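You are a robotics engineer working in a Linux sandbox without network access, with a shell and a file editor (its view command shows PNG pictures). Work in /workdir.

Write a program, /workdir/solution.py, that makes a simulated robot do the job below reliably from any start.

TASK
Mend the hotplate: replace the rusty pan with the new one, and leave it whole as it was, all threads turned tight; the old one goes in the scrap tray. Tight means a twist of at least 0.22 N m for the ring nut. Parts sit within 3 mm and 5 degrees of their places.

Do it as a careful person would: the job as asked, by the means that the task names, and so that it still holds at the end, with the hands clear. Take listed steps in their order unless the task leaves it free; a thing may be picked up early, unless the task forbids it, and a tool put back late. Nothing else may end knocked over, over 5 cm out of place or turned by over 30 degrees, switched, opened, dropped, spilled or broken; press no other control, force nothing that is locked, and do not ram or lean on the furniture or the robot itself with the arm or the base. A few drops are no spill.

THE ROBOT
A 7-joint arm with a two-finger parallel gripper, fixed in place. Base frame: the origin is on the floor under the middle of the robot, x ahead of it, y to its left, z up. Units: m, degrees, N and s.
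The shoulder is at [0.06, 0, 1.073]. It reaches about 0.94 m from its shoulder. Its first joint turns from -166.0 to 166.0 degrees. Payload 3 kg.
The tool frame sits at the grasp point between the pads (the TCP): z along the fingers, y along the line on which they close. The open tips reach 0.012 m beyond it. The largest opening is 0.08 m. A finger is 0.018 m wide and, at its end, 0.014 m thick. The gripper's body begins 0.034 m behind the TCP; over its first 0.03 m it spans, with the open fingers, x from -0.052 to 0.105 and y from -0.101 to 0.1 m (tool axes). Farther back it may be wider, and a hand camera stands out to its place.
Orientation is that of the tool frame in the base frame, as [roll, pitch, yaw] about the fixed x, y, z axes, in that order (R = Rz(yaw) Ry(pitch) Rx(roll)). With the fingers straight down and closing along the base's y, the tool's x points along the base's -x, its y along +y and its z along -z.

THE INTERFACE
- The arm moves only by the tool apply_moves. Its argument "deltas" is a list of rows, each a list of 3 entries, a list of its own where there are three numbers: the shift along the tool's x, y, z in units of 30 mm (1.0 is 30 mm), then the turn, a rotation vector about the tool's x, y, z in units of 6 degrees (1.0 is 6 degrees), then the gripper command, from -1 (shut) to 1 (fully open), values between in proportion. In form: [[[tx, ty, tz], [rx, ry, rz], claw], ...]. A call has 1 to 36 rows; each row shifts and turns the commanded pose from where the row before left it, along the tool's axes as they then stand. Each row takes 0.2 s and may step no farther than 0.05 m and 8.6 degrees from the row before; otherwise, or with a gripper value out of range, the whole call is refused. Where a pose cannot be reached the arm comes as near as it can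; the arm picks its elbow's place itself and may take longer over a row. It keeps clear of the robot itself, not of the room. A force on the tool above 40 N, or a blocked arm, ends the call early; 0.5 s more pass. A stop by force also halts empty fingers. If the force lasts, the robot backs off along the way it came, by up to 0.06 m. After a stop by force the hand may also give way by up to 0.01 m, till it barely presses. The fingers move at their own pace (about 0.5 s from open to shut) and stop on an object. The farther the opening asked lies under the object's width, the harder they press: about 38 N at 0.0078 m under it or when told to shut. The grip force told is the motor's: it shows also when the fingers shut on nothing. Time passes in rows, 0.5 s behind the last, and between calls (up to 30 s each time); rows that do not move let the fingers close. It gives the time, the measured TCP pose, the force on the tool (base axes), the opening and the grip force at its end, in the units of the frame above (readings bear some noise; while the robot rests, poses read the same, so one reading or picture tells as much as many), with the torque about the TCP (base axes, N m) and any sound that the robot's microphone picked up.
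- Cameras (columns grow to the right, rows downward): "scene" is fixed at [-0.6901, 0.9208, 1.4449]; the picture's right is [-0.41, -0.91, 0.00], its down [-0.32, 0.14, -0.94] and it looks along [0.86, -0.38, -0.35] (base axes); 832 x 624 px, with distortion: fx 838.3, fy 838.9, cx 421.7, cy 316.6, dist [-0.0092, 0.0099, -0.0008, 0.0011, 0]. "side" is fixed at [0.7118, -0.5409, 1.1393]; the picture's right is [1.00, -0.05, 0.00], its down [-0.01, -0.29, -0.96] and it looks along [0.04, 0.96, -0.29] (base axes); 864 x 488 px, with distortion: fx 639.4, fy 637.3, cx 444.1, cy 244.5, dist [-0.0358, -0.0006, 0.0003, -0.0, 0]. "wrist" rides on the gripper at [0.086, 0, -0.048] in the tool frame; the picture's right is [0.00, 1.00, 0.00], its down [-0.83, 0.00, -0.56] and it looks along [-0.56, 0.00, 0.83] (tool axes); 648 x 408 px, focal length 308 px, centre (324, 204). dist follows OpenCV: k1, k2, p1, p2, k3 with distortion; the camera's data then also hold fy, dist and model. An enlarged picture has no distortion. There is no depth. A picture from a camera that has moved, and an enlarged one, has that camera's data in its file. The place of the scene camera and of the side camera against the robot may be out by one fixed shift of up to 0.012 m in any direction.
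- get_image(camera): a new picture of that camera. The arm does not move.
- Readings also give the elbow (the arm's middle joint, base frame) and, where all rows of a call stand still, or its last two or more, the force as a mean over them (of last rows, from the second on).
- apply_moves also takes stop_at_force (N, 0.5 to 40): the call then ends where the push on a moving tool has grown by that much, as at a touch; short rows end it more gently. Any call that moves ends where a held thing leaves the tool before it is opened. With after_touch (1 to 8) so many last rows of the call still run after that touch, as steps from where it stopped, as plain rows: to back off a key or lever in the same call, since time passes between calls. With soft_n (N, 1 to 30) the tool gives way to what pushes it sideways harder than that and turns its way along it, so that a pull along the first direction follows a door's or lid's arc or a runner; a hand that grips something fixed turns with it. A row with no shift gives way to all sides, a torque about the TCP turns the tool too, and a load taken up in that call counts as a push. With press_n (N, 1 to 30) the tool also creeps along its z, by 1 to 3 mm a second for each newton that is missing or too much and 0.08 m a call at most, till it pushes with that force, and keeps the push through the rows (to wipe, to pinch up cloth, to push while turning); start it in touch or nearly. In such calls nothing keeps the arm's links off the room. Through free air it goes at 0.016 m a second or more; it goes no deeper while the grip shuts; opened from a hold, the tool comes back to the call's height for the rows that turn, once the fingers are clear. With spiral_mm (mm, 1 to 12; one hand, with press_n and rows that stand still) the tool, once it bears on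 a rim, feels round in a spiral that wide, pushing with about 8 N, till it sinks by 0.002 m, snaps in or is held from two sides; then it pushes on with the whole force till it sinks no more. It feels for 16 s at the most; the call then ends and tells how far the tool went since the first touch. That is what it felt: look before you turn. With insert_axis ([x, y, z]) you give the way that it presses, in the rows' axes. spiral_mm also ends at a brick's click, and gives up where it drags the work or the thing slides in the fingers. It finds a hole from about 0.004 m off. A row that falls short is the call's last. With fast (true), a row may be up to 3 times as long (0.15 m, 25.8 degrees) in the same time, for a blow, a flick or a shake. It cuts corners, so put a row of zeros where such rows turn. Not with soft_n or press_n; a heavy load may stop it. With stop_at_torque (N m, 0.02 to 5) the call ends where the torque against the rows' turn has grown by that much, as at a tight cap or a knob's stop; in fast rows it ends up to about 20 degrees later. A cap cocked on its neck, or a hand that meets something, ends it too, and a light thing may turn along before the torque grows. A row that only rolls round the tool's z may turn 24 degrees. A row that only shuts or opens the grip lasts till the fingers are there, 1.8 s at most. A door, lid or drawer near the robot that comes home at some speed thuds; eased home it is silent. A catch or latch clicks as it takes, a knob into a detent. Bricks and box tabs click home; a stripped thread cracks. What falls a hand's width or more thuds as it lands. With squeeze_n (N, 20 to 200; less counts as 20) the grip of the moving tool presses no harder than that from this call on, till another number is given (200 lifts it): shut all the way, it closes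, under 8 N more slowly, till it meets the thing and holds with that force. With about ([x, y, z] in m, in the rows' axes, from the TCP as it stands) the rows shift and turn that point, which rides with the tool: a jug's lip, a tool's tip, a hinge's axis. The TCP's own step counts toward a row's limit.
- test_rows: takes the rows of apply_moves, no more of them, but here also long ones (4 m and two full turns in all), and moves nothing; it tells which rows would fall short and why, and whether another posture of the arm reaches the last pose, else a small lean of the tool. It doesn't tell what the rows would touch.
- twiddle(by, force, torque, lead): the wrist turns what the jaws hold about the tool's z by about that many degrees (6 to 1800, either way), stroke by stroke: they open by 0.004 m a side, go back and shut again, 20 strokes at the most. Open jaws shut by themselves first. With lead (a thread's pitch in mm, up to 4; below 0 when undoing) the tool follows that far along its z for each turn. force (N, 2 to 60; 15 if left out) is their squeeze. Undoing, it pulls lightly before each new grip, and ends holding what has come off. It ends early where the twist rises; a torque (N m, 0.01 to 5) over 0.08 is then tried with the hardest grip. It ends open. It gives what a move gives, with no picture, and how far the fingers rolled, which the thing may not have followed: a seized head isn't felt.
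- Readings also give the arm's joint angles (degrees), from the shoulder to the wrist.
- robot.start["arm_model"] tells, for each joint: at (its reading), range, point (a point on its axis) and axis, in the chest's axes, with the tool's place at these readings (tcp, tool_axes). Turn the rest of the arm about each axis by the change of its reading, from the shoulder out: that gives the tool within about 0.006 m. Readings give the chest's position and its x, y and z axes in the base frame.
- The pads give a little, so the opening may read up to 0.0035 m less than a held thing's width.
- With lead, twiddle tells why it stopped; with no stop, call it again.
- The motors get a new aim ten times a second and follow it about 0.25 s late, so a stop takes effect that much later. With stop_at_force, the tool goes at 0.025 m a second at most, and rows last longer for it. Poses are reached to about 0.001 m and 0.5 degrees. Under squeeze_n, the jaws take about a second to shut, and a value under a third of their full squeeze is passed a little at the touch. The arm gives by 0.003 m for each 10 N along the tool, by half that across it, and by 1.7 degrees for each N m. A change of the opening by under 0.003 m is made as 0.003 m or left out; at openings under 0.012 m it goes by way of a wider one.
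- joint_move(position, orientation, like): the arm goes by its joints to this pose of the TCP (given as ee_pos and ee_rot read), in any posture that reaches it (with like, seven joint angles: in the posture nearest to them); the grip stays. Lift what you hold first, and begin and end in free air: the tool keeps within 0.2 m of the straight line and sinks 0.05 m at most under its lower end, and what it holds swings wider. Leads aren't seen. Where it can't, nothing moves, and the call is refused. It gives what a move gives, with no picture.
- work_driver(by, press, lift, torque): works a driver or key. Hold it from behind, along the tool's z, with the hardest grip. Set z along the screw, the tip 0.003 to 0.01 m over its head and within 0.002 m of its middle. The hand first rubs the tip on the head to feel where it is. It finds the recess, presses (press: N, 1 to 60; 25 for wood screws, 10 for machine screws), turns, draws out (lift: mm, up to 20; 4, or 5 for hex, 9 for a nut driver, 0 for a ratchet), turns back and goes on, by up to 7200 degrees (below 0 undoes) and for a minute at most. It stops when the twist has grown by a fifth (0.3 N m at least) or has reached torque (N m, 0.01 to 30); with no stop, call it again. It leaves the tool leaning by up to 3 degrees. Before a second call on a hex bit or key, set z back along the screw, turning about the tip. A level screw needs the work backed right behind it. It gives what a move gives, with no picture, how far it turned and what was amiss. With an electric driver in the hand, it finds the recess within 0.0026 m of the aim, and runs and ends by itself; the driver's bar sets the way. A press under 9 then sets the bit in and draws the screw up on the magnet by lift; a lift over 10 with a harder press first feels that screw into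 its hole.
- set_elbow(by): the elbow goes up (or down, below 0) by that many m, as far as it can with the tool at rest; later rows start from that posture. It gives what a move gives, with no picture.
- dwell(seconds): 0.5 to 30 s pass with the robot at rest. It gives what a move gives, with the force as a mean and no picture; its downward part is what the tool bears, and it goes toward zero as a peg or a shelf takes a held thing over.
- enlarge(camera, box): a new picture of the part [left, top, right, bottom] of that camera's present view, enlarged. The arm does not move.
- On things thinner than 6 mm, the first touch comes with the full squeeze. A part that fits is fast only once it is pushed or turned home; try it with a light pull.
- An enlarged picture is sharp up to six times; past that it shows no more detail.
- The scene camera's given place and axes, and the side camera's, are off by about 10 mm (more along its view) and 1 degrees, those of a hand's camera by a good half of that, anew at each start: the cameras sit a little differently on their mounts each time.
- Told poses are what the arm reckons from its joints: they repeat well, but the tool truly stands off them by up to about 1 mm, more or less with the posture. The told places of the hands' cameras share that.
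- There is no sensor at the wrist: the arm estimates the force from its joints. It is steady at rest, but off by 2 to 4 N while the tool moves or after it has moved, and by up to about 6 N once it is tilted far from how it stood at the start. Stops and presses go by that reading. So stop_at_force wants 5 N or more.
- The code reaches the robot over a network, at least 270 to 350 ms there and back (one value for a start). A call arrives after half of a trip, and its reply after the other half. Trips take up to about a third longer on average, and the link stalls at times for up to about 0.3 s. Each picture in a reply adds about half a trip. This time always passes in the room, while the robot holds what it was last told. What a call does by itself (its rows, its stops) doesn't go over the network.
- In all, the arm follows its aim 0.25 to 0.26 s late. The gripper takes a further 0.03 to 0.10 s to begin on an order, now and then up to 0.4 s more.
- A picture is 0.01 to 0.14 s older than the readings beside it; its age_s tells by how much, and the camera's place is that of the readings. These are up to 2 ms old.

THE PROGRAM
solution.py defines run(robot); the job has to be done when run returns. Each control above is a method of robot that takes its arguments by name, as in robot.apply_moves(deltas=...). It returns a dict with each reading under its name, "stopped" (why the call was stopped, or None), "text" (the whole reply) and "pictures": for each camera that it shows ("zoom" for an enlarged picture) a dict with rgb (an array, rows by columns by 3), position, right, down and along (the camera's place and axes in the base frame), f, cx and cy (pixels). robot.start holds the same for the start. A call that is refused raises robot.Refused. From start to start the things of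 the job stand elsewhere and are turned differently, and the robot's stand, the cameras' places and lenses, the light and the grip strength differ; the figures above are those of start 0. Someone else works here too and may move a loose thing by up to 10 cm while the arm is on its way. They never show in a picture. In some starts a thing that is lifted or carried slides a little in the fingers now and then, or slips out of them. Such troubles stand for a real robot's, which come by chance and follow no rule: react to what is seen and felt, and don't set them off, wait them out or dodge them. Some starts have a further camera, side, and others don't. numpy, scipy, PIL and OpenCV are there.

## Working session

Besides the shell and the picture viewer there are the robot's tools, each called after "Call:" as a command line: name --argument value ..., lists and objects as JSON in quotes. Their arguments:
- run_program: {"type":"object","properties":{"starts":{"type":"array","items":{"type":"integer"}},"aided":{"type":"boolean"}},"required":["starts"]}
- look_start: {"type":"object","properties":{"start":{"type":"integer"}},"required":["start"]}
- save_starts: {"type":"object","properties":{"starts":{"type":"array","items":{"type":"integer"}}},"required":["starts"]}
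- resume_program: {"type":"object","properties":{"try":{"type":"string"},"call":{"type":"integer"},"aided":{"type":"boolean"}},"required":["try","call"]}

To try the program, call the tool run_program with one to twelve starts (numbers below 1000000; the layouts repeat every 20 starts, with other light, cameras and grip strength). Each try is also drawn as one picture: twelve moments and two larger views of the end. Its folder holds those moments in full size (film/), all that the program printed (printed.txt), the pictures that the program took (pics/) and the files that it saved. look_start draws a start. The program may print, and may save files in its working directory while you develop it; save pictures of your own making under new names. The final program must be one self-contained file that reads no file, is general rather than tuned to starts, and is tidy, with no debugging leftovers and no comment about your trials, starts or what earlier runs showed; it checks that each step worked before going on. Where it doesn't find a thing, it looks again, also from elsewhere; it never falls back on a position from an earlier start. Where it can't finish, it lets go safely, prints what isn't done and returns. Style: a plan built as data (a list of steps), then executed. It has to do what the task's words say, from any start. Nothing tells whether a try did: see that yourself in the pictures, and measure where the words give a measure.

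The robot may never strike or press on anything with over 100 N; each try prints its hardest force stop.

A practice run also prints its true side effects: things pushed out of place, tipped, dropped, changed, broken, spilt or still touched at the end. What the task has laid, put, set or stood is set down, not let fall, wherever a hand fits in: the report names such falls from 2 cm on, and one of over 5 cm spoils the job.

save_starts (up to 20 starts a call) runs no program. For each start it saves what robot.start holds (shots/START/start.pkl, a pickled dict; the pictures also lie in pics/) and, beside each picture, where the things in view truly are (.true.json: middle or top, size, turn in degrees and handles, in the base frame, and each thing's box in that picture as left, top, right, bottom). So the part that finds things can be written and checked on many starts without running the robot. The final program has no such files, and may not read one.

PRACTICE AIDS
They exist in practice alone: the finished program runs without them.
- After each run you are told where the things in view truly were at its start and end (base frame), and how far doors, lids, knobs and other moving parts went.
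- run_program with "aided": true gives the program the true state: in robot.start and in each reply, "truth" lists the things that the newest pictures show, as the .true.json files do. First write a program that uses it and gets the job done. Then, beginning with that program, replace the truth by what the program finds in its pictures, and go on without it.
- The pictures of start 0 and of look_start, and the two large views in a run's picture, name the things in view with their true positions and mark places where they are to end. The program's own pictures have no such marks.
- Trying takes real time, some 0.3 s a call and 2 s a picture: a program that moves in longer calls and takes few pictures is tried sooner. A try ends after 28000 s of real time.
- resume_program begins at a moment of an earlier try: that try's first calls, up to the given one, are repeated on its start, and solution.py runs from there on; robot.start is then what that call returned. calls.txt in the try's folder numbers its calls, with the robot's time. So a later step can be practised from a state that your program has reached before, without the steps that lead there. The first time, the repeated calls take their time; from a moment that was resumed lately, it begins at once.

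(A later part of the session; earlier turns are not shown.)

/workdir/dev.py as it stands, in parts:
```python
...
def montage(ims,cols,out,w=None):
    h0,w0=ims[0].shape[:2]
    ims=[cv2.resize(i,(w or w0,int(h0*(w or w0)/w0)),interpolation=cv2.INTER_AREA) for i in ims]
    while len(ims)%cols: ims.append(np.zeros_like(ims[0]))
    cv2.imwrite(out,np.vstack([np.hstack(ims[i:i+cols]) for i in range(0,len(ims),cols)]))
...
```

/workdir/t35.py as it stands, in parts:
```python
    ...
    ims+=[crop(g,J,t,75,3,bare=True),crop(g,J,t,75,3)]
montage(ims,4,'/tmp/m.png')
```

Call:
run_program --starts '[1012,1013,1014,1015,1016,1017,1018,1019,1020,1021,1022,1023]'

```text
start 1012: the program ran to its end; ended at 961 s after 412 calls; force stops 0; side effects: none; picture: runs/083_start1012/film.png
truly, at the start (base frame, m): hotplate middle [0.722, 0.45, 0.793], turned -38.0 degrees; new pan middle [0.838, 0.27, 0.756], turned 122.0 degrees; flame crown middle [0.723, 0.451, 0.839], turned -38.0 degrees; burner cap middle [0.723, 0.451, 0.85], turned -38.0 degrees; pot grate middle [0.723, 0.451, 0.844], turned -38.0 degrees; ring nut middle [0.723, 0.451, 0.821], turned -38.0 degrees; rusty pan middle [0.723, 0.451, 0.819], turned -38.0 degrees; scrap tray top [0.543, 0.573, 0.751], turned -43.0 degrees
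truly, at the end (base frame, m): hotplate middle [0.717, 0.448, 0.793], turned -38.0 degrees; new pan middle [0.718, 0.449, 0.819], turned 58.0 degrees; flame crown middle [0.717, 0.449, 0.839], turned -38.0 degrees; burner cap middle [0.717, 0.449, 0.85], turned -38.0 degrees; pot grate middle [0.718, 0.45, 0.844], turned -38.0 degrees; ring nut middle [0.718, 0.448, 0.821], turned -15.0 degrees; rusty pan middle [0.542, 0.572, 0.76], turned -8.0 degrees; scrap tray top [0.542, 0.572, 0.751], turned -43.0 degrees
The hotplate is mended.

start 1013: the program ran to its end; ended at 921 s after 400 calls; force stops 0; side effects: none; picture: runs/083_start1013/film.png
truly, at the start (base frame, m): hotplate middle [0.625, 0.426, 0.793], turned -43.0 degrees; new pan middle [0.72, 0.198, 0.756], turned 140.0 degrees; flame crown middle [0.626, 0.426, 0.839], turned -43.0 degrees; burner cap middle [0.626, 0.426, 0.85], turned -43.0 degrees; pot grate middle [0.626, 0.426, 0.844], turned -43.0 degrees; ring nut middle [0.626, 0.426, 0.821], turned -43.0 degrees; rusty pan middle [0.626, 0.426, 0.819], turned -43.0 degrees; scrap tray top [0.438, 0.519, 0.751], turned -43.0 degrees; scrap tray middle [0.438, 0.519, 0.759], turned -43.0 degrees
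truly, at the end (base frame, m): hotplate middle [0.624, 0.425, 0.793], turned -43.0 degrees; new pan middle [0.625, 0.426, 0.819], turned -157.0 degrees; flame crown middle [0.624, 0.425, 0.839], turned -43.0 degrees; burner cap middle [0.624, 0.425, 0.85], turned -42.0 degrees; pot grate middle [0.625, 0.427, 0.844], turned -43.0 degrees; ring nut middle [0.624, 0.426, 0.821], turned -1.0 degrees; rusty pan middle [0.437, 0.52, 0.76], turned -84.0 degrees; scrap tray top [0.438, 0.519, 0.751], turned -43.0 degrees
The hotplate is mended.

start 1014: the program ran to its end; ended at 1039 s after 452 calls; force stops 0; side effects: none; picture: runs/083_start1014/film.png
truly, at the start (base frame, m): hotplate middle [0.73, 0.377, 0.793], turned -52.0 degrees; new pan middle [0.862, 0.22, 0.756], turned 58.0 degrees; flame crown middle [0.731, 0.378, 0.839], turned -52.0 degrees; burner cap middle [0.731, 0.378, 0.85], turned -52.0 degrees; pot grate middle [0.731, 0.378, 0.844], turned -52.0 degrees; ring nut middle [0.731, 0.378, 0.821], turned -52.0 degrees; rusty pan middle [0.731, 0.378, 0.819], turned -52.0 degrees; scrap tray top [0.551, 0.498, 0.751], turned -47.0 degrees
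truly, at the end (base frame, m): hotplate middle [0.728, 0.377, 0.793], turned -51.0 degrees; new pan middle [0.729, 0.378, 0.819], turned 105.0 degrees; flame crown middle [0.729, 0.378, 0.839], turned -51.0 degrees; burner cap middle [0.729, 0.379, 0.85], turned -47.0 degrees; pot grate middle [0.729, 0.378, 0.844], turned -51.0 degrees; ring nut middle [0.729, 0.377, 0.821], turned 150.0 degrees; rusty pan middle [0.551, 0.499, 0.76], turned -2.0 degrees; scrap tray top [0.551, 0.498, 0.751], turned -47.0 degrees
Trouble: the fingers met something on their way to the ring nut.
Trouble: the fingers met something on their way to the flame crown.
The hotplate is mended.

start 1015: the program ran to its end; ended at 923 s after 386 calls; force stops 0; side effects: none; picture: runs/083_start1015/film.png
truly, at the start (base frame, m): hotplate middle [0.584, 0.411, 0.793], turned -44.0 degrees; new pan middle [0.68, 0.24, 0.756], turned -44.0 degrees; flame crown middle [0.585, 0.412, 0.839], turned -44.0 degrees; burner cap middle [0.585, 0.412, 0.85], turned -44.0 degrees; pot grate middle [0.585, 0.412, 0.844], turned -44.0 degrees; ring nut middle [0.585, 0.412, 0.821], turned -44.0 degrees; rusty pan middle [0.585, 0.412, 0.819], turned -44.0 degrees; scrap tray top [0.376, 0.523, 0.751], turned -44.0 degrees; maple pastry board middle [0.542, 0.378, 0.741], turned -44.0 degrees
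truly, at the end (base frame, m): hotplate middle [0.584, 0.411, 0.793], turned -44.0 degrees; new pan middle [0.585, 0.412, 0.819], turned -7.0 degrees; flame crown middle [0.585, 0.412, 0.839], turned -45.0 degrees; burner cap middle [0.585, 0.412, 0.85], turned -44.0 degrees; pot grate middle [0.586, 0.412, 0.844], turned -44.0 degrees; ring nut middle [0.585, 0.411, 0.821], turned 99.0 degrees; rusty pan middle [0.376, 0.523, 0.76], turned 2.0 degrees; scrap tray top [0.376, 0.523, 0.751], turned -44.0 degrees
The hotplate is mended.

start 1016: the program ran to its end; ended at 985 s after 432 calls; force stops 0; side effects: none; picture: runs/083_start1016/film.png
truly, at the start (base frame, m): hotplate middle [0.66, 0.322, 0.793], turned -43.0 degrees; new pan middle [0.782, 0.133, 0.756], turned -57.0 degrees; flame crown middle [0.661, 0.322, 0.839], turned -43.0 degrees; burner cap middle [0.661, 0.322, 0.85], turned -43.0 degrees; pot grate middle [0.661, 0.322, 0.844], turned -43.0 degrees; ring nut middle [0.661, 0.322, 0.821], turned -43.0 degrees; rusty pan middle [0.661, 0.322, 0.819], turned -43.0 degrees; scrap tray top [0.472, 0.428, 0.751], turned -46.0 degrees; scrap tray middle [0.472, 0.428, 0.759], turned -46.0 degrees; maple pastry board middle [0.631, 0.276, 0.741], turned -46.0 degrees
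truly, at the end (base frame, m): hotplate middle [0.659, 0.321, 0.793], turned -42.0 degrees; new pan middle [0.66, 0.321, 0.819], turned 11.0 degrees; flame crown middle [0.66, 0.321, 0.839], turned -48.0 degrees; burner cap middle [0.66, 0.322, 0.85], turned -42.0 degrees; pot grate middle [0.66, 0.321, 0.844], turned -42.0 degrees; ring nut middle [0.66, 0.321, 0.821], turned -22.0 degrees; rusty pan middle [0.471, 0.428, 0.76], turned 12.0 degrees; scrap tray top [0.472, 0.428, 0.751], turned -46.0 degrees
Trouble: the new pan did not come up with the fingers.
Trouble: the pot grate did not come up with the fingers.
The hotplate is mended.

start 1017: the program ran to its end; ended at 943 s after 389 calls; force stops 0; side effects: none; picture: runs/083_start1017/film.png
truly, at the start (base frame, m): hotplate middle [0.695, 0.394, 0.793], turned -44.0 degrees; new pan middle [0.79, 0.193, 0.756], turned -77.0 degrees; flame crown middle [0.696, 0.395, 0.839], turned -44.0 degrees; burner cap middle [0.696, 0.395, 0.85], turned -44.0 degrees; pot grate middle [0.696, 0.395, 0.844], turned -44.0 degrees; ring nut middle [0.696, 0.395, 0.821], turned -44.0 degrees; rusty pan middle [0.696, 0.395, 0.819], turned -44.0 degrees; scrap tray top [0.506, 0.515, 0.751], turned -43.0 degrees; scrap tray middle [0.506, 0.515, 0.759], turned -43.0 degrees
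truly, at the end (base frame, m): hotplate middle [0.695, 0.394, 0.793], turned -44.0 degrees; new pan middle [0.695, 0.394, 0.819], turned -13.0 degrees; flame crown middle [0.696, 0.395, 0.839], turned -44.0 degrees; burner cap middle [0.696, 0.394, 0.85], turned -44.0 degrees; pot grate middle [0.696, 0.394, 0.844], turned -44.0 degrees; ring nut middle [0.696, 0.394, 0.821], turned -22.0 degrees; rusty pan middle [0.505, 0.515, 0.76], turned 2.0 degrees; scrap tray top [0.506, 0.515, 0.751], turned -43.0 degrees
The hotplate is mended.

start 1018: the program ran to its end; ended at 957 s after 406 calls; force stops 0; side effects: none; picture: runs/083_start1018/film.png
truly, at the start (base frame, m): hotplate middle [0.652, 0.402, 0.793], turned -45.0 degrees; new pan middle [0.743, 0.229, 0.756], turned -48.0 degrees; flame crown middle [0.653, 0.403, 0.839], turned -45.0 degrees; burner cap middle [0.653, 0.403, 0.85], turned -45.0 degrees; pot grate middle [0.653, 0.403, 0.844], turned -45.0 degrees; ring nut middle [0.653, 0.403, 0.821], turned -45.0 degrees; rusty pan middle [0.653, 0.403, 0.819], turned -45.0 degrees; scrap tray top [0.459, 0.532, 0.751], turned -48.0 degrees
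truly, at the end (base frame, m): hotplate middle [0.65, 0.401, 0.793], turned -44.0 degrees; new pan middle [0.65, 0.403, 0.819], turned -35.0 degrees; flame crown middle [0.651, 0.401, 0.839], turned -45.0 degrees; burner cap middle [0.65, 0.401, 0.85], turned -45.0 degrees; pot grate middle [0.65, 0.402, 0.844], turned -45.0 degrees; ring nut middle [0.651, 0.402, 0.821], turned -22.0 degrees; rusty pan middle [0.46, 0.532, 0.76], turned -4.0 degrees; scrap tray top [0.459, 0.532, 0.751], turned -48.0 degrees
The hotplate is mended.

start 1019: the program ran to its end; ended at 974 s after 417 calls; force stops 0; side effects: none; picture: runs/083_start1019/film.png
truly, at the start (base frame, m): hotplate middle [0.446, 0.41, 0.793], turned -42.0 degrees; new pan middle [0.581, 0.275, 0.756], turned 131.0 degrees; flame crown middle [0.447, 0.411, 0.839], turned -42.0 degrees; burner cap middle [0.447, 0.411, 0.85], turned -42.0 degrees; pot grate middle [0.447, 0.411, 0.844], turned -42.0 degrees; ring nut middle [0.447, 0.411, 0.821], turned -42.0 degrees; rusty pan middle [0.447, 0.411, 0.819], turned -42.0 degrees; scrap tray top [0.326, 0.589, 0.751], turned -44.0 degrees; scrap tray middle [0.326, 0.589, 0.759], turned -44.0 degrees
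truly, at the end (base frame, m): hotplate middle [0.446, 0.409, 0.793], turned -43.0 degrees; new pan middle [0.447, 0.41, 0.819], turned 42.0 degrees; flame crown middle [0.446, 0.41, 0.839], turned -43.0 degrees; burner cap middle [0.446, 0.41, 0.85], turned -42.0 degrees; pot grate middle [0.447, 0.41, 0.844], turned -43.0 degrees; ring nut middle [0.446, 0.41, 0.821], turned -79.0 degrees; rusty pan middle [0.325, 0.59, 0.76], turned -6.0 degrees; scrap tray top [0.326, 0.589, 0.751], turned -44.0 degrees
The hotplate is mended.

start 1020: the program ran to its end; ended at 933 s after 393 calls; force stops 0; side effects: none; picture: runs/083_start1020/film.png
truly, at the start (base frame, m): hotplate middle [0.669, 0.31, 0.793], turned -49.0 degrees; new pan middle [0.817, 0.157, 0.756], turned -93.0 degrees; flame crown middle [0.67, 0.311, 0.839], turned -49.0 degrees; burner cap middle [0.67, 0.311, 0.85], turned -49.0 degrees; pot grate middle [0.67, 0.311, 0.844], turned -49.0 degrees; ring nut middle [0.67, 0.311, 0.821], turned -49.0 degrees; rusty pan middle [0.67, 0.311, 0.819], turned -49.0 degrees; scrap tray top [0.562, 0.497, 0.751], turned -48.0 degrees; scrap tray middle [0.562, 0.497, 0.759], turned -48.0 degrees
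truly, at the end (base frame, m): hotplate middle [0.669, 0.31, 0.793], turned -49.0 degrees; new pan middle [0.67, 0.311, 0.819], turned 170.0 degrees; flame crown middle [0.671, 0.31, 0.839], turned -49.0 degrees; burner cap middle [0.671, 0.311, 0.85], turned -49.0 degrees; pot grate middle [0.67, 0.311, 0.844], turned -49.0 degrees; ring nut middle [0.67, 0.31, 0.821], turned -27.0 degrees; rusty pan middle [0.561, 0.497, 0.76], turned 14.0 degrees; scrap tray top [0.563, 0.497, 0.751], turned -48.0 degrees
The hotplate is mended.

start 1021: the program ran to its end; ended at 969 s after 403 calls; force stops 0; side effects: none; picture: runs/083_start1021/film.png
truly, at the start (base frame, m): hotplate middle [0.536, 0.332, 0.793], turned -45.0 degrees; new pan middle [0.604, 0.136, 0.756], turned 141.0 degrees; flame crown middle [0.537, 0.332, 0.839], turned -45.0 degrees; burner cap middle [0.537, 0.332, 0.85], turned -45.0 degrees; pot grate middle [0.537, 0.332, 0.844], turned -45.0 degrees; ring nut middle [0.537, 0.332, 0.821], turned -45.0 degrees; rusty pan middle [0.537, 0.332, 0.819], turned -45.0 degrees; scrap tray top [0.352, 0.464, 0.751], turned -45.0 degrees
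truly, at the end (base frame, m): hotplate middle [0.536, 0.331, 0.793], turned -45.0 degrees; new pan middle [0.537, 0.332, 0.819], turned -151.0 degrees; flame crown middle [0.537, 0.332, 0.839], turned -46.0 degrees; burner cap middle [0.537, 0.331, 0.85], turned -46.0 degrees; pot grate middle [0.537, 0.331, 0.844], turned -45.0 degrees; ring nut middle [0.537, 0.331, 0.821], turned -22.0 degrees; rusty pan middle [0.351, 0.466, 0.76], turned 0.0 degrees; scrap tray top [0.352, 0.464, 0.751], turned -45.0 degrees
The hotplate is mended.

start 1022: the program ran to its end; ended at 952 s after 394 calls; force stops 0; side effects: none; picture: runs/083_start1022/film.png
truly, at the start (base frame, m): hotplate middle [0.569, 0.302, 0.793], turned -43.0 degrees; new pan middle [0.706, 0.136, 0.756], turned -43.0 degrees; flame crown middle [0.57, 0.303, 0.839], turned -43.0 degrees; burner cap middle [0.57, 0.303, 0.85], turned -43.0 degrees; pot grate middle [0.57, 0.303, 0.844], turned -43.0 degrees; ring nut middle [0.57, 0.303, 0.821], turned -43.0 degrees; rusty pan middle [0.57, 0.303, 0.819], turned -43.0 degrees; scrap tray top [0.427, 0.464, 0.751], turned -46.0 degrees; scrap tray middle [0.427, 0.464, 0.759], turned -46.0 degrees
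truly, at the end (base frame, m): hotplate middle [0.568, 0.302, 0.793], turned -43.0 degrees; new pan middle [0.569, 0.303, 0.819], turned 34.0 degrees; flame crown middle [0.568, 0.303, 0.839], turned -44.0 degrees; burner cap middle [0.568, 0.303, 0.85], turned -43.0 degrees; pot grate middle [0.569, 0.303, 0.844], turned -44.0 degrees; ring nut middle [0.568, 0.303, 0.821], turned -34.0 degrees; rusty pan middle [0.426, 0.466, 0.76], turned 15.0 degrees; scrap tray top [0.427, 0.464, 0.751], turned -46.0 degrees
The hotplate is mended.

start 1023: the program ran to its end; ended at 1029 s after 444 calls; force stops 0; side effects: none; picture: runs/083_start1023/film.png
truly, at the start (base frame, m): hotplate middle [0.503, 0.362, 0.793], turned -52.0 degrees; new pan middle [0.675, 0.257, 0.756], turned -44.0 degrees; flame crown middle [0.504, 0.362, 0.839], turned -52.0 degrees; burner cap middle [0.504, 0.362, 0.85], turned -52.0 degrees; pot grate middle [0.504, 0.362, 0.844], turned -52.0 degrees; ring nut middle [0.504, 0.362, 0.821], turned -52.0 degrees; rusty pan middle [0.504, 0.362, 0.819], turned -52.0 degrees; scrap tray top [0.374, 0.542, 0.751], turned -44.0 degrees
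truly, at the end (base frame, m): hotplate middle [0.503, 0.361, 0.793], turned -52.0 degrees; new pan middle [0.504, 0.362, 0.819], turned -55.0 degrees; flame crown middle [0.504, 0.362, 0.839], turned -55.0 degrees; burner cap middle [0.503, 0.362, 0.85], turned -52.0 degrees; pot grate middle [0.504, 0.362, 0.844], turned -52.0 degrees; ring nut middle [0.504, 0.362, 0.821], turned -59.0 degrees; rusty pan middle [0.372, 0.544, 0.76], turned -86.0 degrees; scrap tray top [0.374, 0.542, 0.751], turned -44.0 degrees
Trouble: the load slipped out on the way.
The hotplate is mended.
```

View /workdir/runs/083_start1014/film.png

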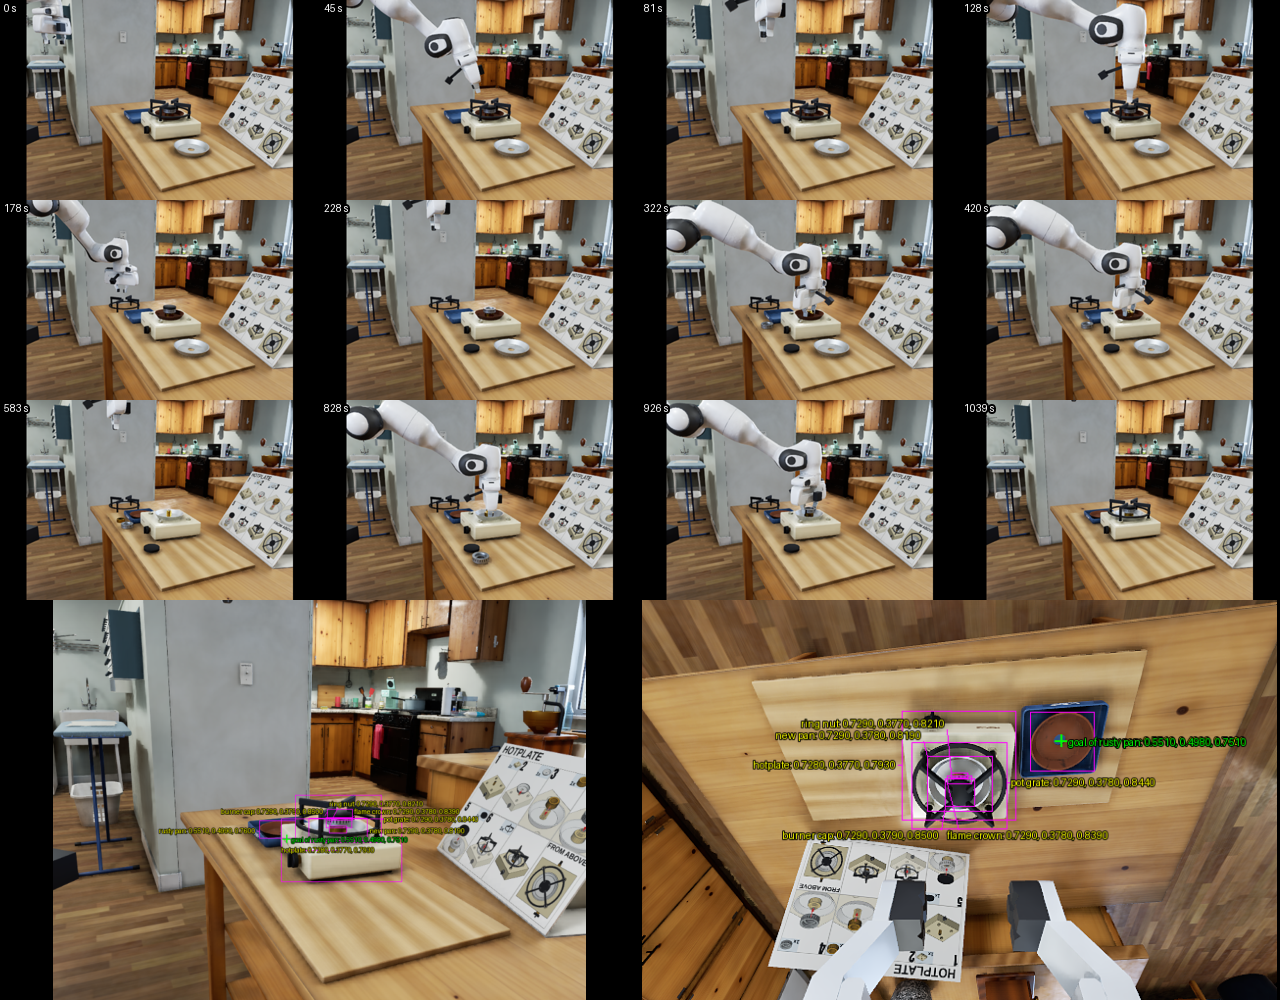

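```bash
cd /workdir && ls runs/083_start1014 runs/083_start1014/pics | head -30 | tr '\n' ' '; ls runs/083_start1014/pics | wc -l; grep -n "twiddle" runs/083_start1014/calls.txt; grep -v "apply_moves$\|dwell$\|get_image$" runs/083_start1014/calls.txt | head -20
```

```text
runs/083_start1014: calls.txt film film.png pics printed.txt solution.py  runs/083_start1014/pics: 000_scene.json 000_scene.png 000_side.json 000_side.png 000_wrist.json 000_wrist.png 006_wrist.json 006_wrist.png 010_wrist.json 010_wrist.png 015_wrist.json 015_wrist.png 019_wrist.json 019_wrist.png 023_wrist.json 023_wrist.png 027_wrist.json 027_wrist.png 031_wrist.json 031_wrist.png 035_wrist.json 156
363:363 828.4 s twiddle
364:364 865.6 s twiddle
365:365 878.0 s twiddle
10 27.9 s set_elbow
272 607.6 s set_elbow
308 679.0 s set_elbow
363 828.4 s twiddle
364 865.6 s twiddle
365 878.0 s twiddle
```

```bash
cd /workdir && python - <<'E'
from dev import *
import re
calls={int(l.split()[0]):float(l.split()[1]) for l in open('runs/083_start1014/calls.txt') if l[0].isdigit()}
fs=[f for f in sorted(glob.glob('runs/083_start1014/pics/*_wrist.png')) if 455<calls.get(int(f.split('/')[-1][:3]),0)<775]
print([(f.split('/')[-1][:3],calls[int(f.split('/')[-1][:3])]) for f in fs])
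fs=[f for f in fs if not 490<calls[int(f.split('/')[-1][:3])]<575]
ims=[]
for f in fs[:20]:
    im=cv2.imread(f); n=int(f.split('/')[-1][:3]); cv2.putText(im,'%d %.0fs'%(n,calls[n]),(8,34),0,1.1,(0,0,255),3); ims.append(im)
montage(ims,4,'/tmp/m.png',420)
E
```

```text
[('232', 532.1), ('235', 537.8), ('244', 554.8), ('248', 562.6), ('253', 574.5), ('262', 591.0), ('271', 606.3), ('275', 614.6), ('279', 622.6), ('289', 641.4), ('297', 657.8), ('302', 665.8), ('306', 673.8), ('316', 697.7), ('320', 702.9), ('323', 707.3), ('326', 711.5), ('330', 719.0), ('340', 736.0), ('343', 744.0), ('346', 748.5), ('349', 754.4), ('354', 762.8)]
```

View /tmp/m.png

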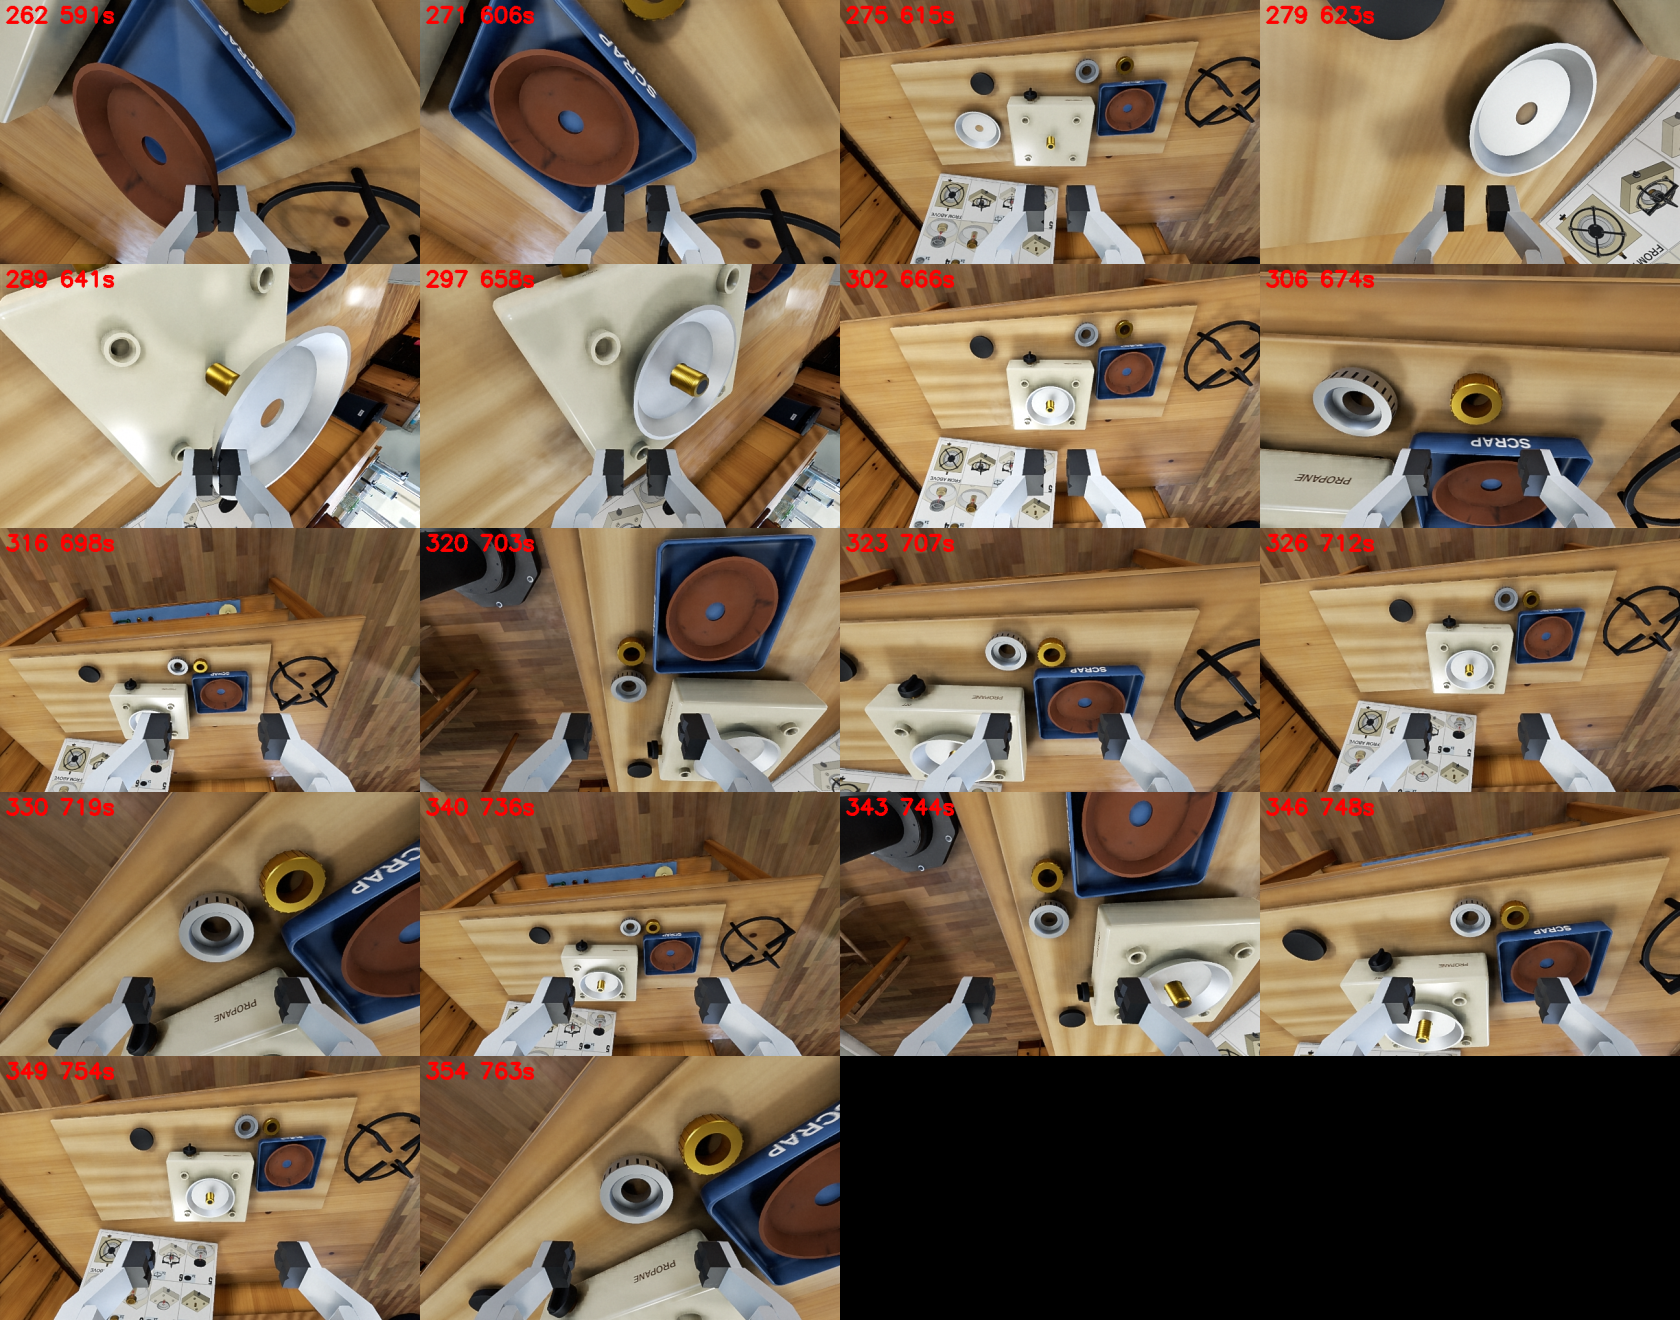

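Call:
run_program --starts '[1024,1025,1026,1027,1028,1029,1030,1031,1032,1033,1034,1035]'

```text
start 1024: the program ran to its end; ended at 950 s after 422 calls; force stops 0; side effects: none; picture: runs/084_start1024/film.png
truly, at the start (base frame, m): hotplate middle [0.631, 0.349, 0.793], turned -43.0 degrees; new pan middle [0.814, 0.233, 0.756], turned -39.0 degrees; flame crown middle [0.632, 0.35, 0.839], turned -43.0 degrees; burner cap middle [0.632, 0.35, 0.85], turned -43.0 degrees; pot grate middle [0.632, 0.35, 0.844], turned -43.0 degrees; ring nut middle [0.632, 0.35, 0.821], turned -43.0 degrees; rusty pan middle [0.632, 0.35, 0.819], turned -43.0 degrees; scrap tray top [0.439, 0.454, 0.751], turned -44.0 degrees; maple pastry board middle [0.605, 0.309, 0.741], turned -44.0 degrees
truly, at the end (base frame, m): hotplate middle [0.63, 0.348, 0.793], turned -43.0 degrees; new pan middle [0.631, 0.35, 0.819], turned 20.0 degrees; flame crown middle [0.631, 0.349, 0.839], turned -44.0 degrees; burner cap middle [0.63, 0.349, 0.85], turned -43.0 degrees; pot grate middle [0.631, 0.349, 0.844], turned -43.0 degrees; ring nut middle [0.63, 0.349, 0.821], turned -7.0 degrees; rusty pan middle [0.438, 0.454, 0.76], turned 18.0 degrees; scrap tray top [0.439, 0.454, 0.751], turned -44.0 degrees
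The hotplate is mended.

start 1025: the program ran to its end; ended at 1005 s after 422 calls; force stops 0; side effects: none; picture: runs/084_start1025/film.png
truly, at the start (base frame, m): hotplate middle [0.656, 0.342, 0.793], turned -48.0 degrees; new pan middle [0.77, 0.177, 0.756], turned 130.0 degrees; flame crown middle [0.657, 0.343, 0.839], turned -48.0 degrees; burner cap middle [0.657, 0.343, 0.85], turned -48.0 degrees; pot grate middle [0.657, 0.343, 0.844], turned -48.0 degrees; ring nut middle [0.657, 0.343, 0.821], turned -48.0 degrees; rusty pan middle [0.657, 0.343, 0.819], turned -48.0 degrees; scrap tray top [0.528, 0.527, 0.751], turned -47.0 degrees; scrap tray middle [0.528, 0.527, 0.759], turned -47.0 degrees; maple pastry board middle [0.686, 0.374, 0.741], turned -47.0 degrees
truly, at the end (base frame, m): hotplate middle [0.657, 0.341, 0.793], turned -48.0 degrees; new pan middle [0.658, 0.342, 0.819], turned 51.0 degrees; flame crown middle [0.658, 0.342, 0.839], turned -48.0 degrees; burner cap middle [0.658, 0.342, 0.85], turned -48.0 degrees; pot grate middle [0.658, 0.343, 0.844], turned -48.0 degrees; ring nut middle [0.657, 0.342, 0.821], turned -24.0 degrees; rusty pan middle [0.527, 0.528, 0.76], turned -2.0 degrees; scrap tray top [0.528, 0.527, 0.751], turned -47.0 degrees
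Trouble: the new pan is not where it should be.
The hotplate is mended.

start 1026: the program ran to its end; ended at 1018 s after 425 calls; force stops 0; side effects: none; picture: runs/084_start1026/film.png
truly, at the start (base frame, m): hotplate middle [0.591, 0.336, 0.793], turned -42.0 degrees; new pan middle [0.828, 0.26, 0.756], turned -82.0 degrees; flame crown middle [0.592, 0.337, 0.839], turned -42.0 degrees; burner cap middle [0.592, 0.337, 0.85], turned -42.0 degrees; pot grate middle [0.592, 0.337, 0.844], turned -42.0 degrees; ring nut middle [0.592, 0.337, 0.821], turned -42.0 degrees; rusty pan middle [0.592, 0.337, 0.819], turned -42.0 degrees; scrap tray top [0.461, 0.503, 0.751], turned -46.0 degrees; maple pastry board middle [0.622, 0.352, 0.741], turned -46.0 degrees; scrap tray middle [0.461, 0.503, 0.759], turned -46.0 degrees
truly, at the end (base frame, m): hotplate middle [0.59, 0.335, 0.793], turned -42.0 degrees; new pan middle [0.591, 0.336, 0.819], turned -43.0 degrees; flame crown middle [0.591, 0.336, 0.839], turned -43.0 degrees; burner cap middle [0.59, 0.336, 0.85], turned -42.0 degrees; pot grate middle [0.591, 0.336, 0.844], turned -42.0 degrees; ring nut middle [0.591, 0.335, 0.821], turned -17.0 degrees; rusty pan middle [0.46, 0.504, 0.76], turned -75.0 degrees; scrap tray top [0.462, 0.503, 0.751], turned -46.0 degrees
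Trouble: the new pan did not come up with the fingers.
The hotplate is mended.

start 1027: the program ran to its end; ended at 907 s after 392 calls; force stops 0; side effects: none; picture: runs/084_start1027/film.png
truly, at the start (base frame, m): hotplate middle [0.608, 0.281, 0.793], turned -46.0 degrees; new pan middle [0.74, 0.157, 0.756], turned -46.0 degrees; flame crown middle [0.608, 0.282, 0.839], turned -46.0 degrees; burner cap middle [0.608, 0.282, 0.85], turned -46.0 degrees; pot grate middle [0.608, 0.282, 0.844], turned -46.0 degrees; ring nut middle [0.608, 0.282, 0.821], turned -46.0 degrees; rusty pan middle [0.608, 0.282, 0.819], turned -46.0 degrees; scrap tray top [0.447, 0.451, 0.751], turned -46.0 degrees; maple pastry board middle [0.608, 0.3, 0.741], turned -46.0 degrees; scrap tray middle [0.447, 0.451, 0.759], turned -46.0 degrees
truly, at the end (base frame, m): hotplate middle [0.607, 0.281, 0.793], turned -46.0 degrees; new pan middle [0.607, 0.281, 0.819], turned -31.0 degrees; flame crown middle [0.607, 0.281, 0.839], turned -46.0 degrees; burner cap middle [0.607, 0.282, 0.85], turned -46.0 degrees; pot grate middle [0.607, 0.282, 0.844], turned -46.0 degrees; ring nut middle [0.607, 0.282, 0.821], turned -24.0 degrees; rusty pan middle [0.447, 0.452, 0.76], turned -75.0 degrees; scrap tray top [0.447, 0.451, 0.751], turned -46.0 degrees
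The hotplate is mended.

start 1028: the program ran to its end; ended at 1007 s after 437 calls; force stops 0; side effects: none; picture: runs/084_start1028/film.png
truly, at the start (base frame, m): hotplate middle [0.566, 0.281, 0.793], turned -50.0 degrees; new pan middle [0.791, 0.206, 0.756], turned 138.0 degrees; flame crown middle [0.567, 0.282, 0.839], turned -50.0 degrees; burner cap middle [0.567, 0.282, 0.85], turned -50.0 degrees; pot grate middle [0.567, 0.282, 0.844], turned -50.0 degrees; ring nut middle [0.567, 0.282, 0.821], turned -50.0 degrees; rusty pan middle [0.567, 0.282, 0.819], turned -50.0 degrees; scrap tray top [0.45, 0.469, 0.751], turned -47.0 degrees; scrap tray middle [0.45, 0.469, 0.759], turned -47.0 degrees; maple pastry board middle [0.608, 0.315, 0.741], turned -47.0 degrees
truly, at the end (base frame, m): hotplate middle [0.565, 0.281, 0.793], turned -51.0 degrees; new pan middle [0.566, 0.283, 0.819], turned 154.0 degrees; flame crown middle [0.567, 0.283, 0.839], turned -50.0 degrees; burner cap middle [0.567, 0.283, 0.85], turned -50.0 degrees; pot grate middle [0.567, 0.282, 0.844], turned -51.0 degrees; ring nut middle [0.566, 0.282, 0.821], turned -37.0 degrees; rusty pan middle [0.449, 0.47, 0.76], turned -15.0 degrees; scrap tray top [0.449, 0.469, 0.751], turned -47.0 degrees
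Trouble: the ring nut did not come up with the fingers.
The hotplate is mended.

start 1029: the program ran to its end; ended at 1013 s after 430 calls; force stops 0; side effects: none; picture: runs/084_start1029/film.png
truly, at the start (base frame, m): hotplate middle [0.619, 0.46, 0.793], turned -40.0 degrees; new pan middle [0.783, 0.357, 0.756], turned -45.0 degrees; flame crown middle [0.619, 0.461, 0.839], turned -40.0 degrees; burner cap middle [0.619, 0.461, 0.85], turned -40.0 degrees; pot grate middle [0.619, 0.461, 0.844], turned -40.0 degrees; ring nut middle [0.619, 0.461, 0.821], turned -40.0 degrees; rusty pan middle [0.619, 0.461, 0.819], turned -40.0 degrees; scrap tray top [0.484, 0.645, 0.751], turned -45.0 degrees
truly, at the end (base frame, m): hotplate middle [0.616, 0.459, 0.793], turned -40.0 degrees; new pan middle [0.618, 0.461, 0.819], turned -2.0 degrees; flame crown middle [0.617, 0.461, 0.839], turned -40.0 degrees; burner cap middle [0.617, 0.461, 0.85], turned -31.0 degrees; pot grate middle [0.617, 0.46, 0.844], turned -40.0 degrees; ring nut middle [0.617, 0.46, 0.821], turned -14.0 degrees; rusty pan middle [0.483, 0.646, 0.76], turned -3.0 degrees; scrap tray top [0.484, 0.645, 0.751], turned -45.0 degrees
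Trouble: the load slipped out on the way.
The hotplate is mended.

start 1030: the program ran to its end; ended at 112 s after 143 calls; force stops 0; side effects: none; picture: runs/084_start1030/film.png
truly, at the start (base frame, m): hotplate middle [0.626, 0.375, 0.793], turned -39.0 degrees; new pan middle [0.792, 0.269, 0.756], turned -44.0 degrees; flame crown middle [0.627, 0.376, 0.839], turned -39.0 degrees; burner cap middle [0.627, 0.376, 0.85], turned -39.0 degrees; pot grate middle [0.627, 0.376, 0.844], turned -39.0 degrees; ring nut middle [0.627, 0.376, 0.821], turned -39.0 degrees; rusty pan middle [0.627, 0.376, 0.819], turned -39.0 degrees; scrap tray top [0.491, 0.554, 0.751], turned -44.0 degrees
truly, at the end (base frame, m): hotplate middle [0.626, 0.375, 0.793], turned -39.0 degrees; new pan middle [0.792, 0.269, 0.756], turned -44.0 degrees; flame crown middle [0.627, 0.376, 0.839], turned -39.0 degrees; burner cap middle [0.627, 0.376, 0.85], turned -39.0 degrees; pot grate middle [0.627, 0.376, 0.844], turned -39.0 degrees; ring nut middle [0.627, 0.376, 0.821], turned -39.0 degrees; rusty pan middle [0.627, 0.376, 0.819], turned -39.0 degrees; scrap tray top [0.491, 0.554, 0.751], turned -44.0 degrees
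Trouble: the arm did not get where it was sent.
Trouble: the arm did not get where it was sent.
Trouble: the arm did not get where it was sent.
Trouble: the arm did not get where it was sent.
Trouble: the arm did not get where it was sent.
Trouble: the arm did not get where it was sent.
Trouble: the arm did not get where it was sent.
Trouble: the arm did not get where it was sent.
Not done: take off the pot grate; take off the burner cap; take off the flame crown; undo the ring nut; put the rusty pan in the scrap tray; fit the new pan; put the ring nut on its thread; tighten the ring nut; fit the flame crown; fit the burner cap; fit the pot grate.

start 1031: the program ran to its end; ended at 987 s after 413 calls; force stops 0; side effects: none; picture: runs/084_start1031/film.png
truly, at the start (base frame, m): hotplate middle [0.535, 0.393, 0.793], turned -49.0 degrees; new pan middle [0.673, 0.226, 0.756], turned 108.0 degrees; flame crown middle [0.536, 0.394, 0.839], turned -49.0 degrees; burner cap middle [0.536, 0.394, 0.85], turned -49.0 degrees; pot grate middle [0.536, 0.394, 0.844], turned -49.0 degrees; ring nut middle [0.536, 0.394, 0.821], turned -49.0 degrees; rusty pan middle [0.536, 0.394, 0.819], turned -49.0 degrees; scrap tray top [0.417, 0.573, 0.751], turned -48.0 degrees
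truly, at the end (base frame, m): hotplate middle [0.535, 0.392, 0.793], turned -49.0 degrees; new pan middle [0.536, 0.394, 0.819], turned 168.0 degrees; flame crown middle [0.536, 0.392, 0.839], turned -50.0 degrees; burner cap middle [0.535, 0.392, 0.85], turned -50.0 degrees; pot grate middle [0.536, 0.393, 0.844], turned -49.0 degrees; ring nut middle [0.536, 0.393, 0.821], turned -7.0 degrees; rusty pan middle [0.416, 0.572, 0.76], turned -1.0 degrees; scrap tray top [0.417, 0.573, 0.751], turned -48.0 degrees
The hotplate is mended.

start 1032: the program ran to its end; ended at 945 s after 402 calls; force stops 0; side effects: none; picture: runs/084_start1032/film.png
truly, at the start (base frame, m): hotplate middle [0.722, 0.45, 0.793], turned -38.0 degrees; new pan middle [0.838, 0.27, 0.756], turned 122.0 degrees; flame crown middle [0.722, 0.451, 0.839], turned -38.0 degrees; burner cap middle [0.722, 0.451, 0.85], turned -38.0 degrees; pot grate middle [0.722, 0.451, 0.844], turned -38.0 degrees; ring nut middle [0.722, 0.451, 0.821], turned -38.0 degrees; rusty pan middle [0.722, 0.451, 0.819], turned -38.0 degrees; scrap tray top [0.543, 0.573, 0.751], turned -43.0 degrees
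truly, at the end (base frame, m): hotplate middle [0.72, 0.45, 0.793], turned -38.0 degrees; new pan middle [0.721, 0.451, 0.819], turned 120.0 degrees; flame crown middle [0.721, 0.451, 0.839], turned -37.0 degrees; burner cap middle [0.721, 0.452, 0.85], turned -38.0 degrees; pot grate middle [0.721, 0.451, 0.844], turned -38.0 degrees; ring nut middle [0.721, 0.45, 0.821], turned -13.0 degrees; rusty pan middle [0.544, 0.574, 0.76], turned -16.0 degrees; scrap tray top [0.543, 0.574, 0.751], turned -43.0 degrees
The hotplate is mended.

start 1033: the program ran to its end; ended at 920 s after 401 calls; force stops 0; side effects: none; picture: runs/084_start1033/film.png
truly, at the start (base frame, m): hotplate middle [0.625, 0.426, 0.793], turned -43.0 degrees; new pan middle [0.72, 0.198, 0.756], turned 140.0 degrees; flame crown middle [0.626, 0.426, 0.839], turned -43.0 degrees; burner cap middle [0.626, 0.426, 0.85], turned -43.0 degrees; pot grate middle [0.626, 0.426, 0.844], turned -43.0 degrees; ring nut middle [0.626, 0.426, 0.821], turned -43.0 degrees; rusty pan middle [0.626, 0.426, 0.819], turned -43.0 degrees; scrap tray top [0.438, 0.519, 0.751], turned -43.0 degrees; scrap tray middle [0.438, 0.519, 0.759], turned -43.0 degrees; maple pastry board middle [0.606, 0.377, 0.741], turned -43.0 degrees
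truly, at the end (base frame, m): hotplate middle [0.624, 0.426, 0.793], turned -43.0 degrees; new pan middle [0.626, 0.427, 0.819], turned -126.0 degrees; flame crown middle [0.625, 0.427, 0.839], turned -43.0 degrees; burner cap middle [0.625, 0.427, 0.85], turned -43.0 degrees; pot grate middle [0.625, 0.427, 0.844], turned -43.0 degrees; ring nut middle [0.625, 0.426, 0.821], turned -21.0 degrees; rusty pan middle [0.437, 0.519, 0.76], turned 3.0 degrees; scrap tray top [0.438, 0.519, 0.751], turned -43.0 degrees
The hotplate is mended.

start 1034: the program ran to its end; ended at 926 s after 400 calls; force stops 0; side effects: none; picture: runs/084_start1034/film.png
truly, at the start (base frame, m): hotplate middle [0.73, 0.377, 0.793], turned -52.0 degrees; new pan middle [0.862, 0.22, 0.756], turned 58.0 degrees; flame crown middle [0.731, 0.378, 0.839], turned -52.0 degrees; burner cap middle [0.731, 0.378, 0.85], turned -52.0 degrees; pot grate middle [0.731, 0.378, 0.844], turned -52.0 degrees; ring nut middle [0.731, 0.378, 0.821], turned -52.0 degrees; rusty pan middle [0.731, 0.378, 0.819], turned -52.0 degrees; scrap tray top [0.551, 0.498, 0.751], turned -47.0 degrees; maple pastry board middle [0.709, 0.344, 0.741], turned -47.0 degrees
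truly, at the end (base frame, m): hotplate middle [0.729, 0.377, 0.793], turned -52.0 degrees; new pan middle [0.73, 0.378, 0.819], turned 113.0 degrees; flame crown middle [0.729, 0.377, 0.839], turned -52.0 degrees; burner cap middle [0.73, 0.377, 0.85], turned -51.0 degrees; pot grate middle [0.73, 0.378, 0.844], turned -52.0 degrees; ring nut middle [0.73, 0.377, 0.821], turned 152.0 degrees; rusty pan middle [0.551, 0.498, 0.76], turned 1.0 degrees; scrap tray top [0.551, 0.498, 0.751], turned -47.0 degrees
Trouble: the pot grate is not where it should be.
The hotplate is mended.

start 1035: the program ran to its end; ended at 1062 s after 429 calls; force stops 0; side effects: none; picture: runs/084_start1035/film.png
truly, at the start (base frame, m): hotplate middle [0.585, 0.411, 0.793], turned -44.0 degrees; new pan middle [0.68, 0.24, 0.756], turned -44.0 degrees; flame crown middle [0.585, 0.412, 0.839], turned -44.0 degrees; burner cap middle [0.585, 0.412, 0.85], turned -44.0 degrees; pot grate middle [0.585, 0.412, 0.844], turned -44.0 degrees; ring nut middle [0.585, 0.412, 0.821], turned -44.0 degrees; rusty pan middle [0.585, 0.412, 0.819], turned -44.0 degrees; scrap tray top [0.376, 0.523, 0.751], turned -44.0 degrees
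truly, at the end (base frame, m): hotplate middle [0.583, 0.41, 0.793], turned -44.0 degrees; new pan middle [0.584, 0.41, 0.819], turned -25.0 degrees; flame crown middle [0.584, 0.411, 0.839], turned -39.0 degrees; burner cap middle [0.584, 0.411, 0.85], turned -38.0 degrees; pot grate middle [0.583, 0.41, 0.844], turned -44.0 degrees; ring nut middle [0.584, 0.41, 0.821], turned -84.0 degrees; rusty pan middle [0.375, 0.524, 0.76], turned 2.0 degrees; scrap tray top [0.376, 0.523, 0.751], turned -44.0 degrees
Trouble: the ring nut did not come up with the fingers.
The hotplate is mended.
```

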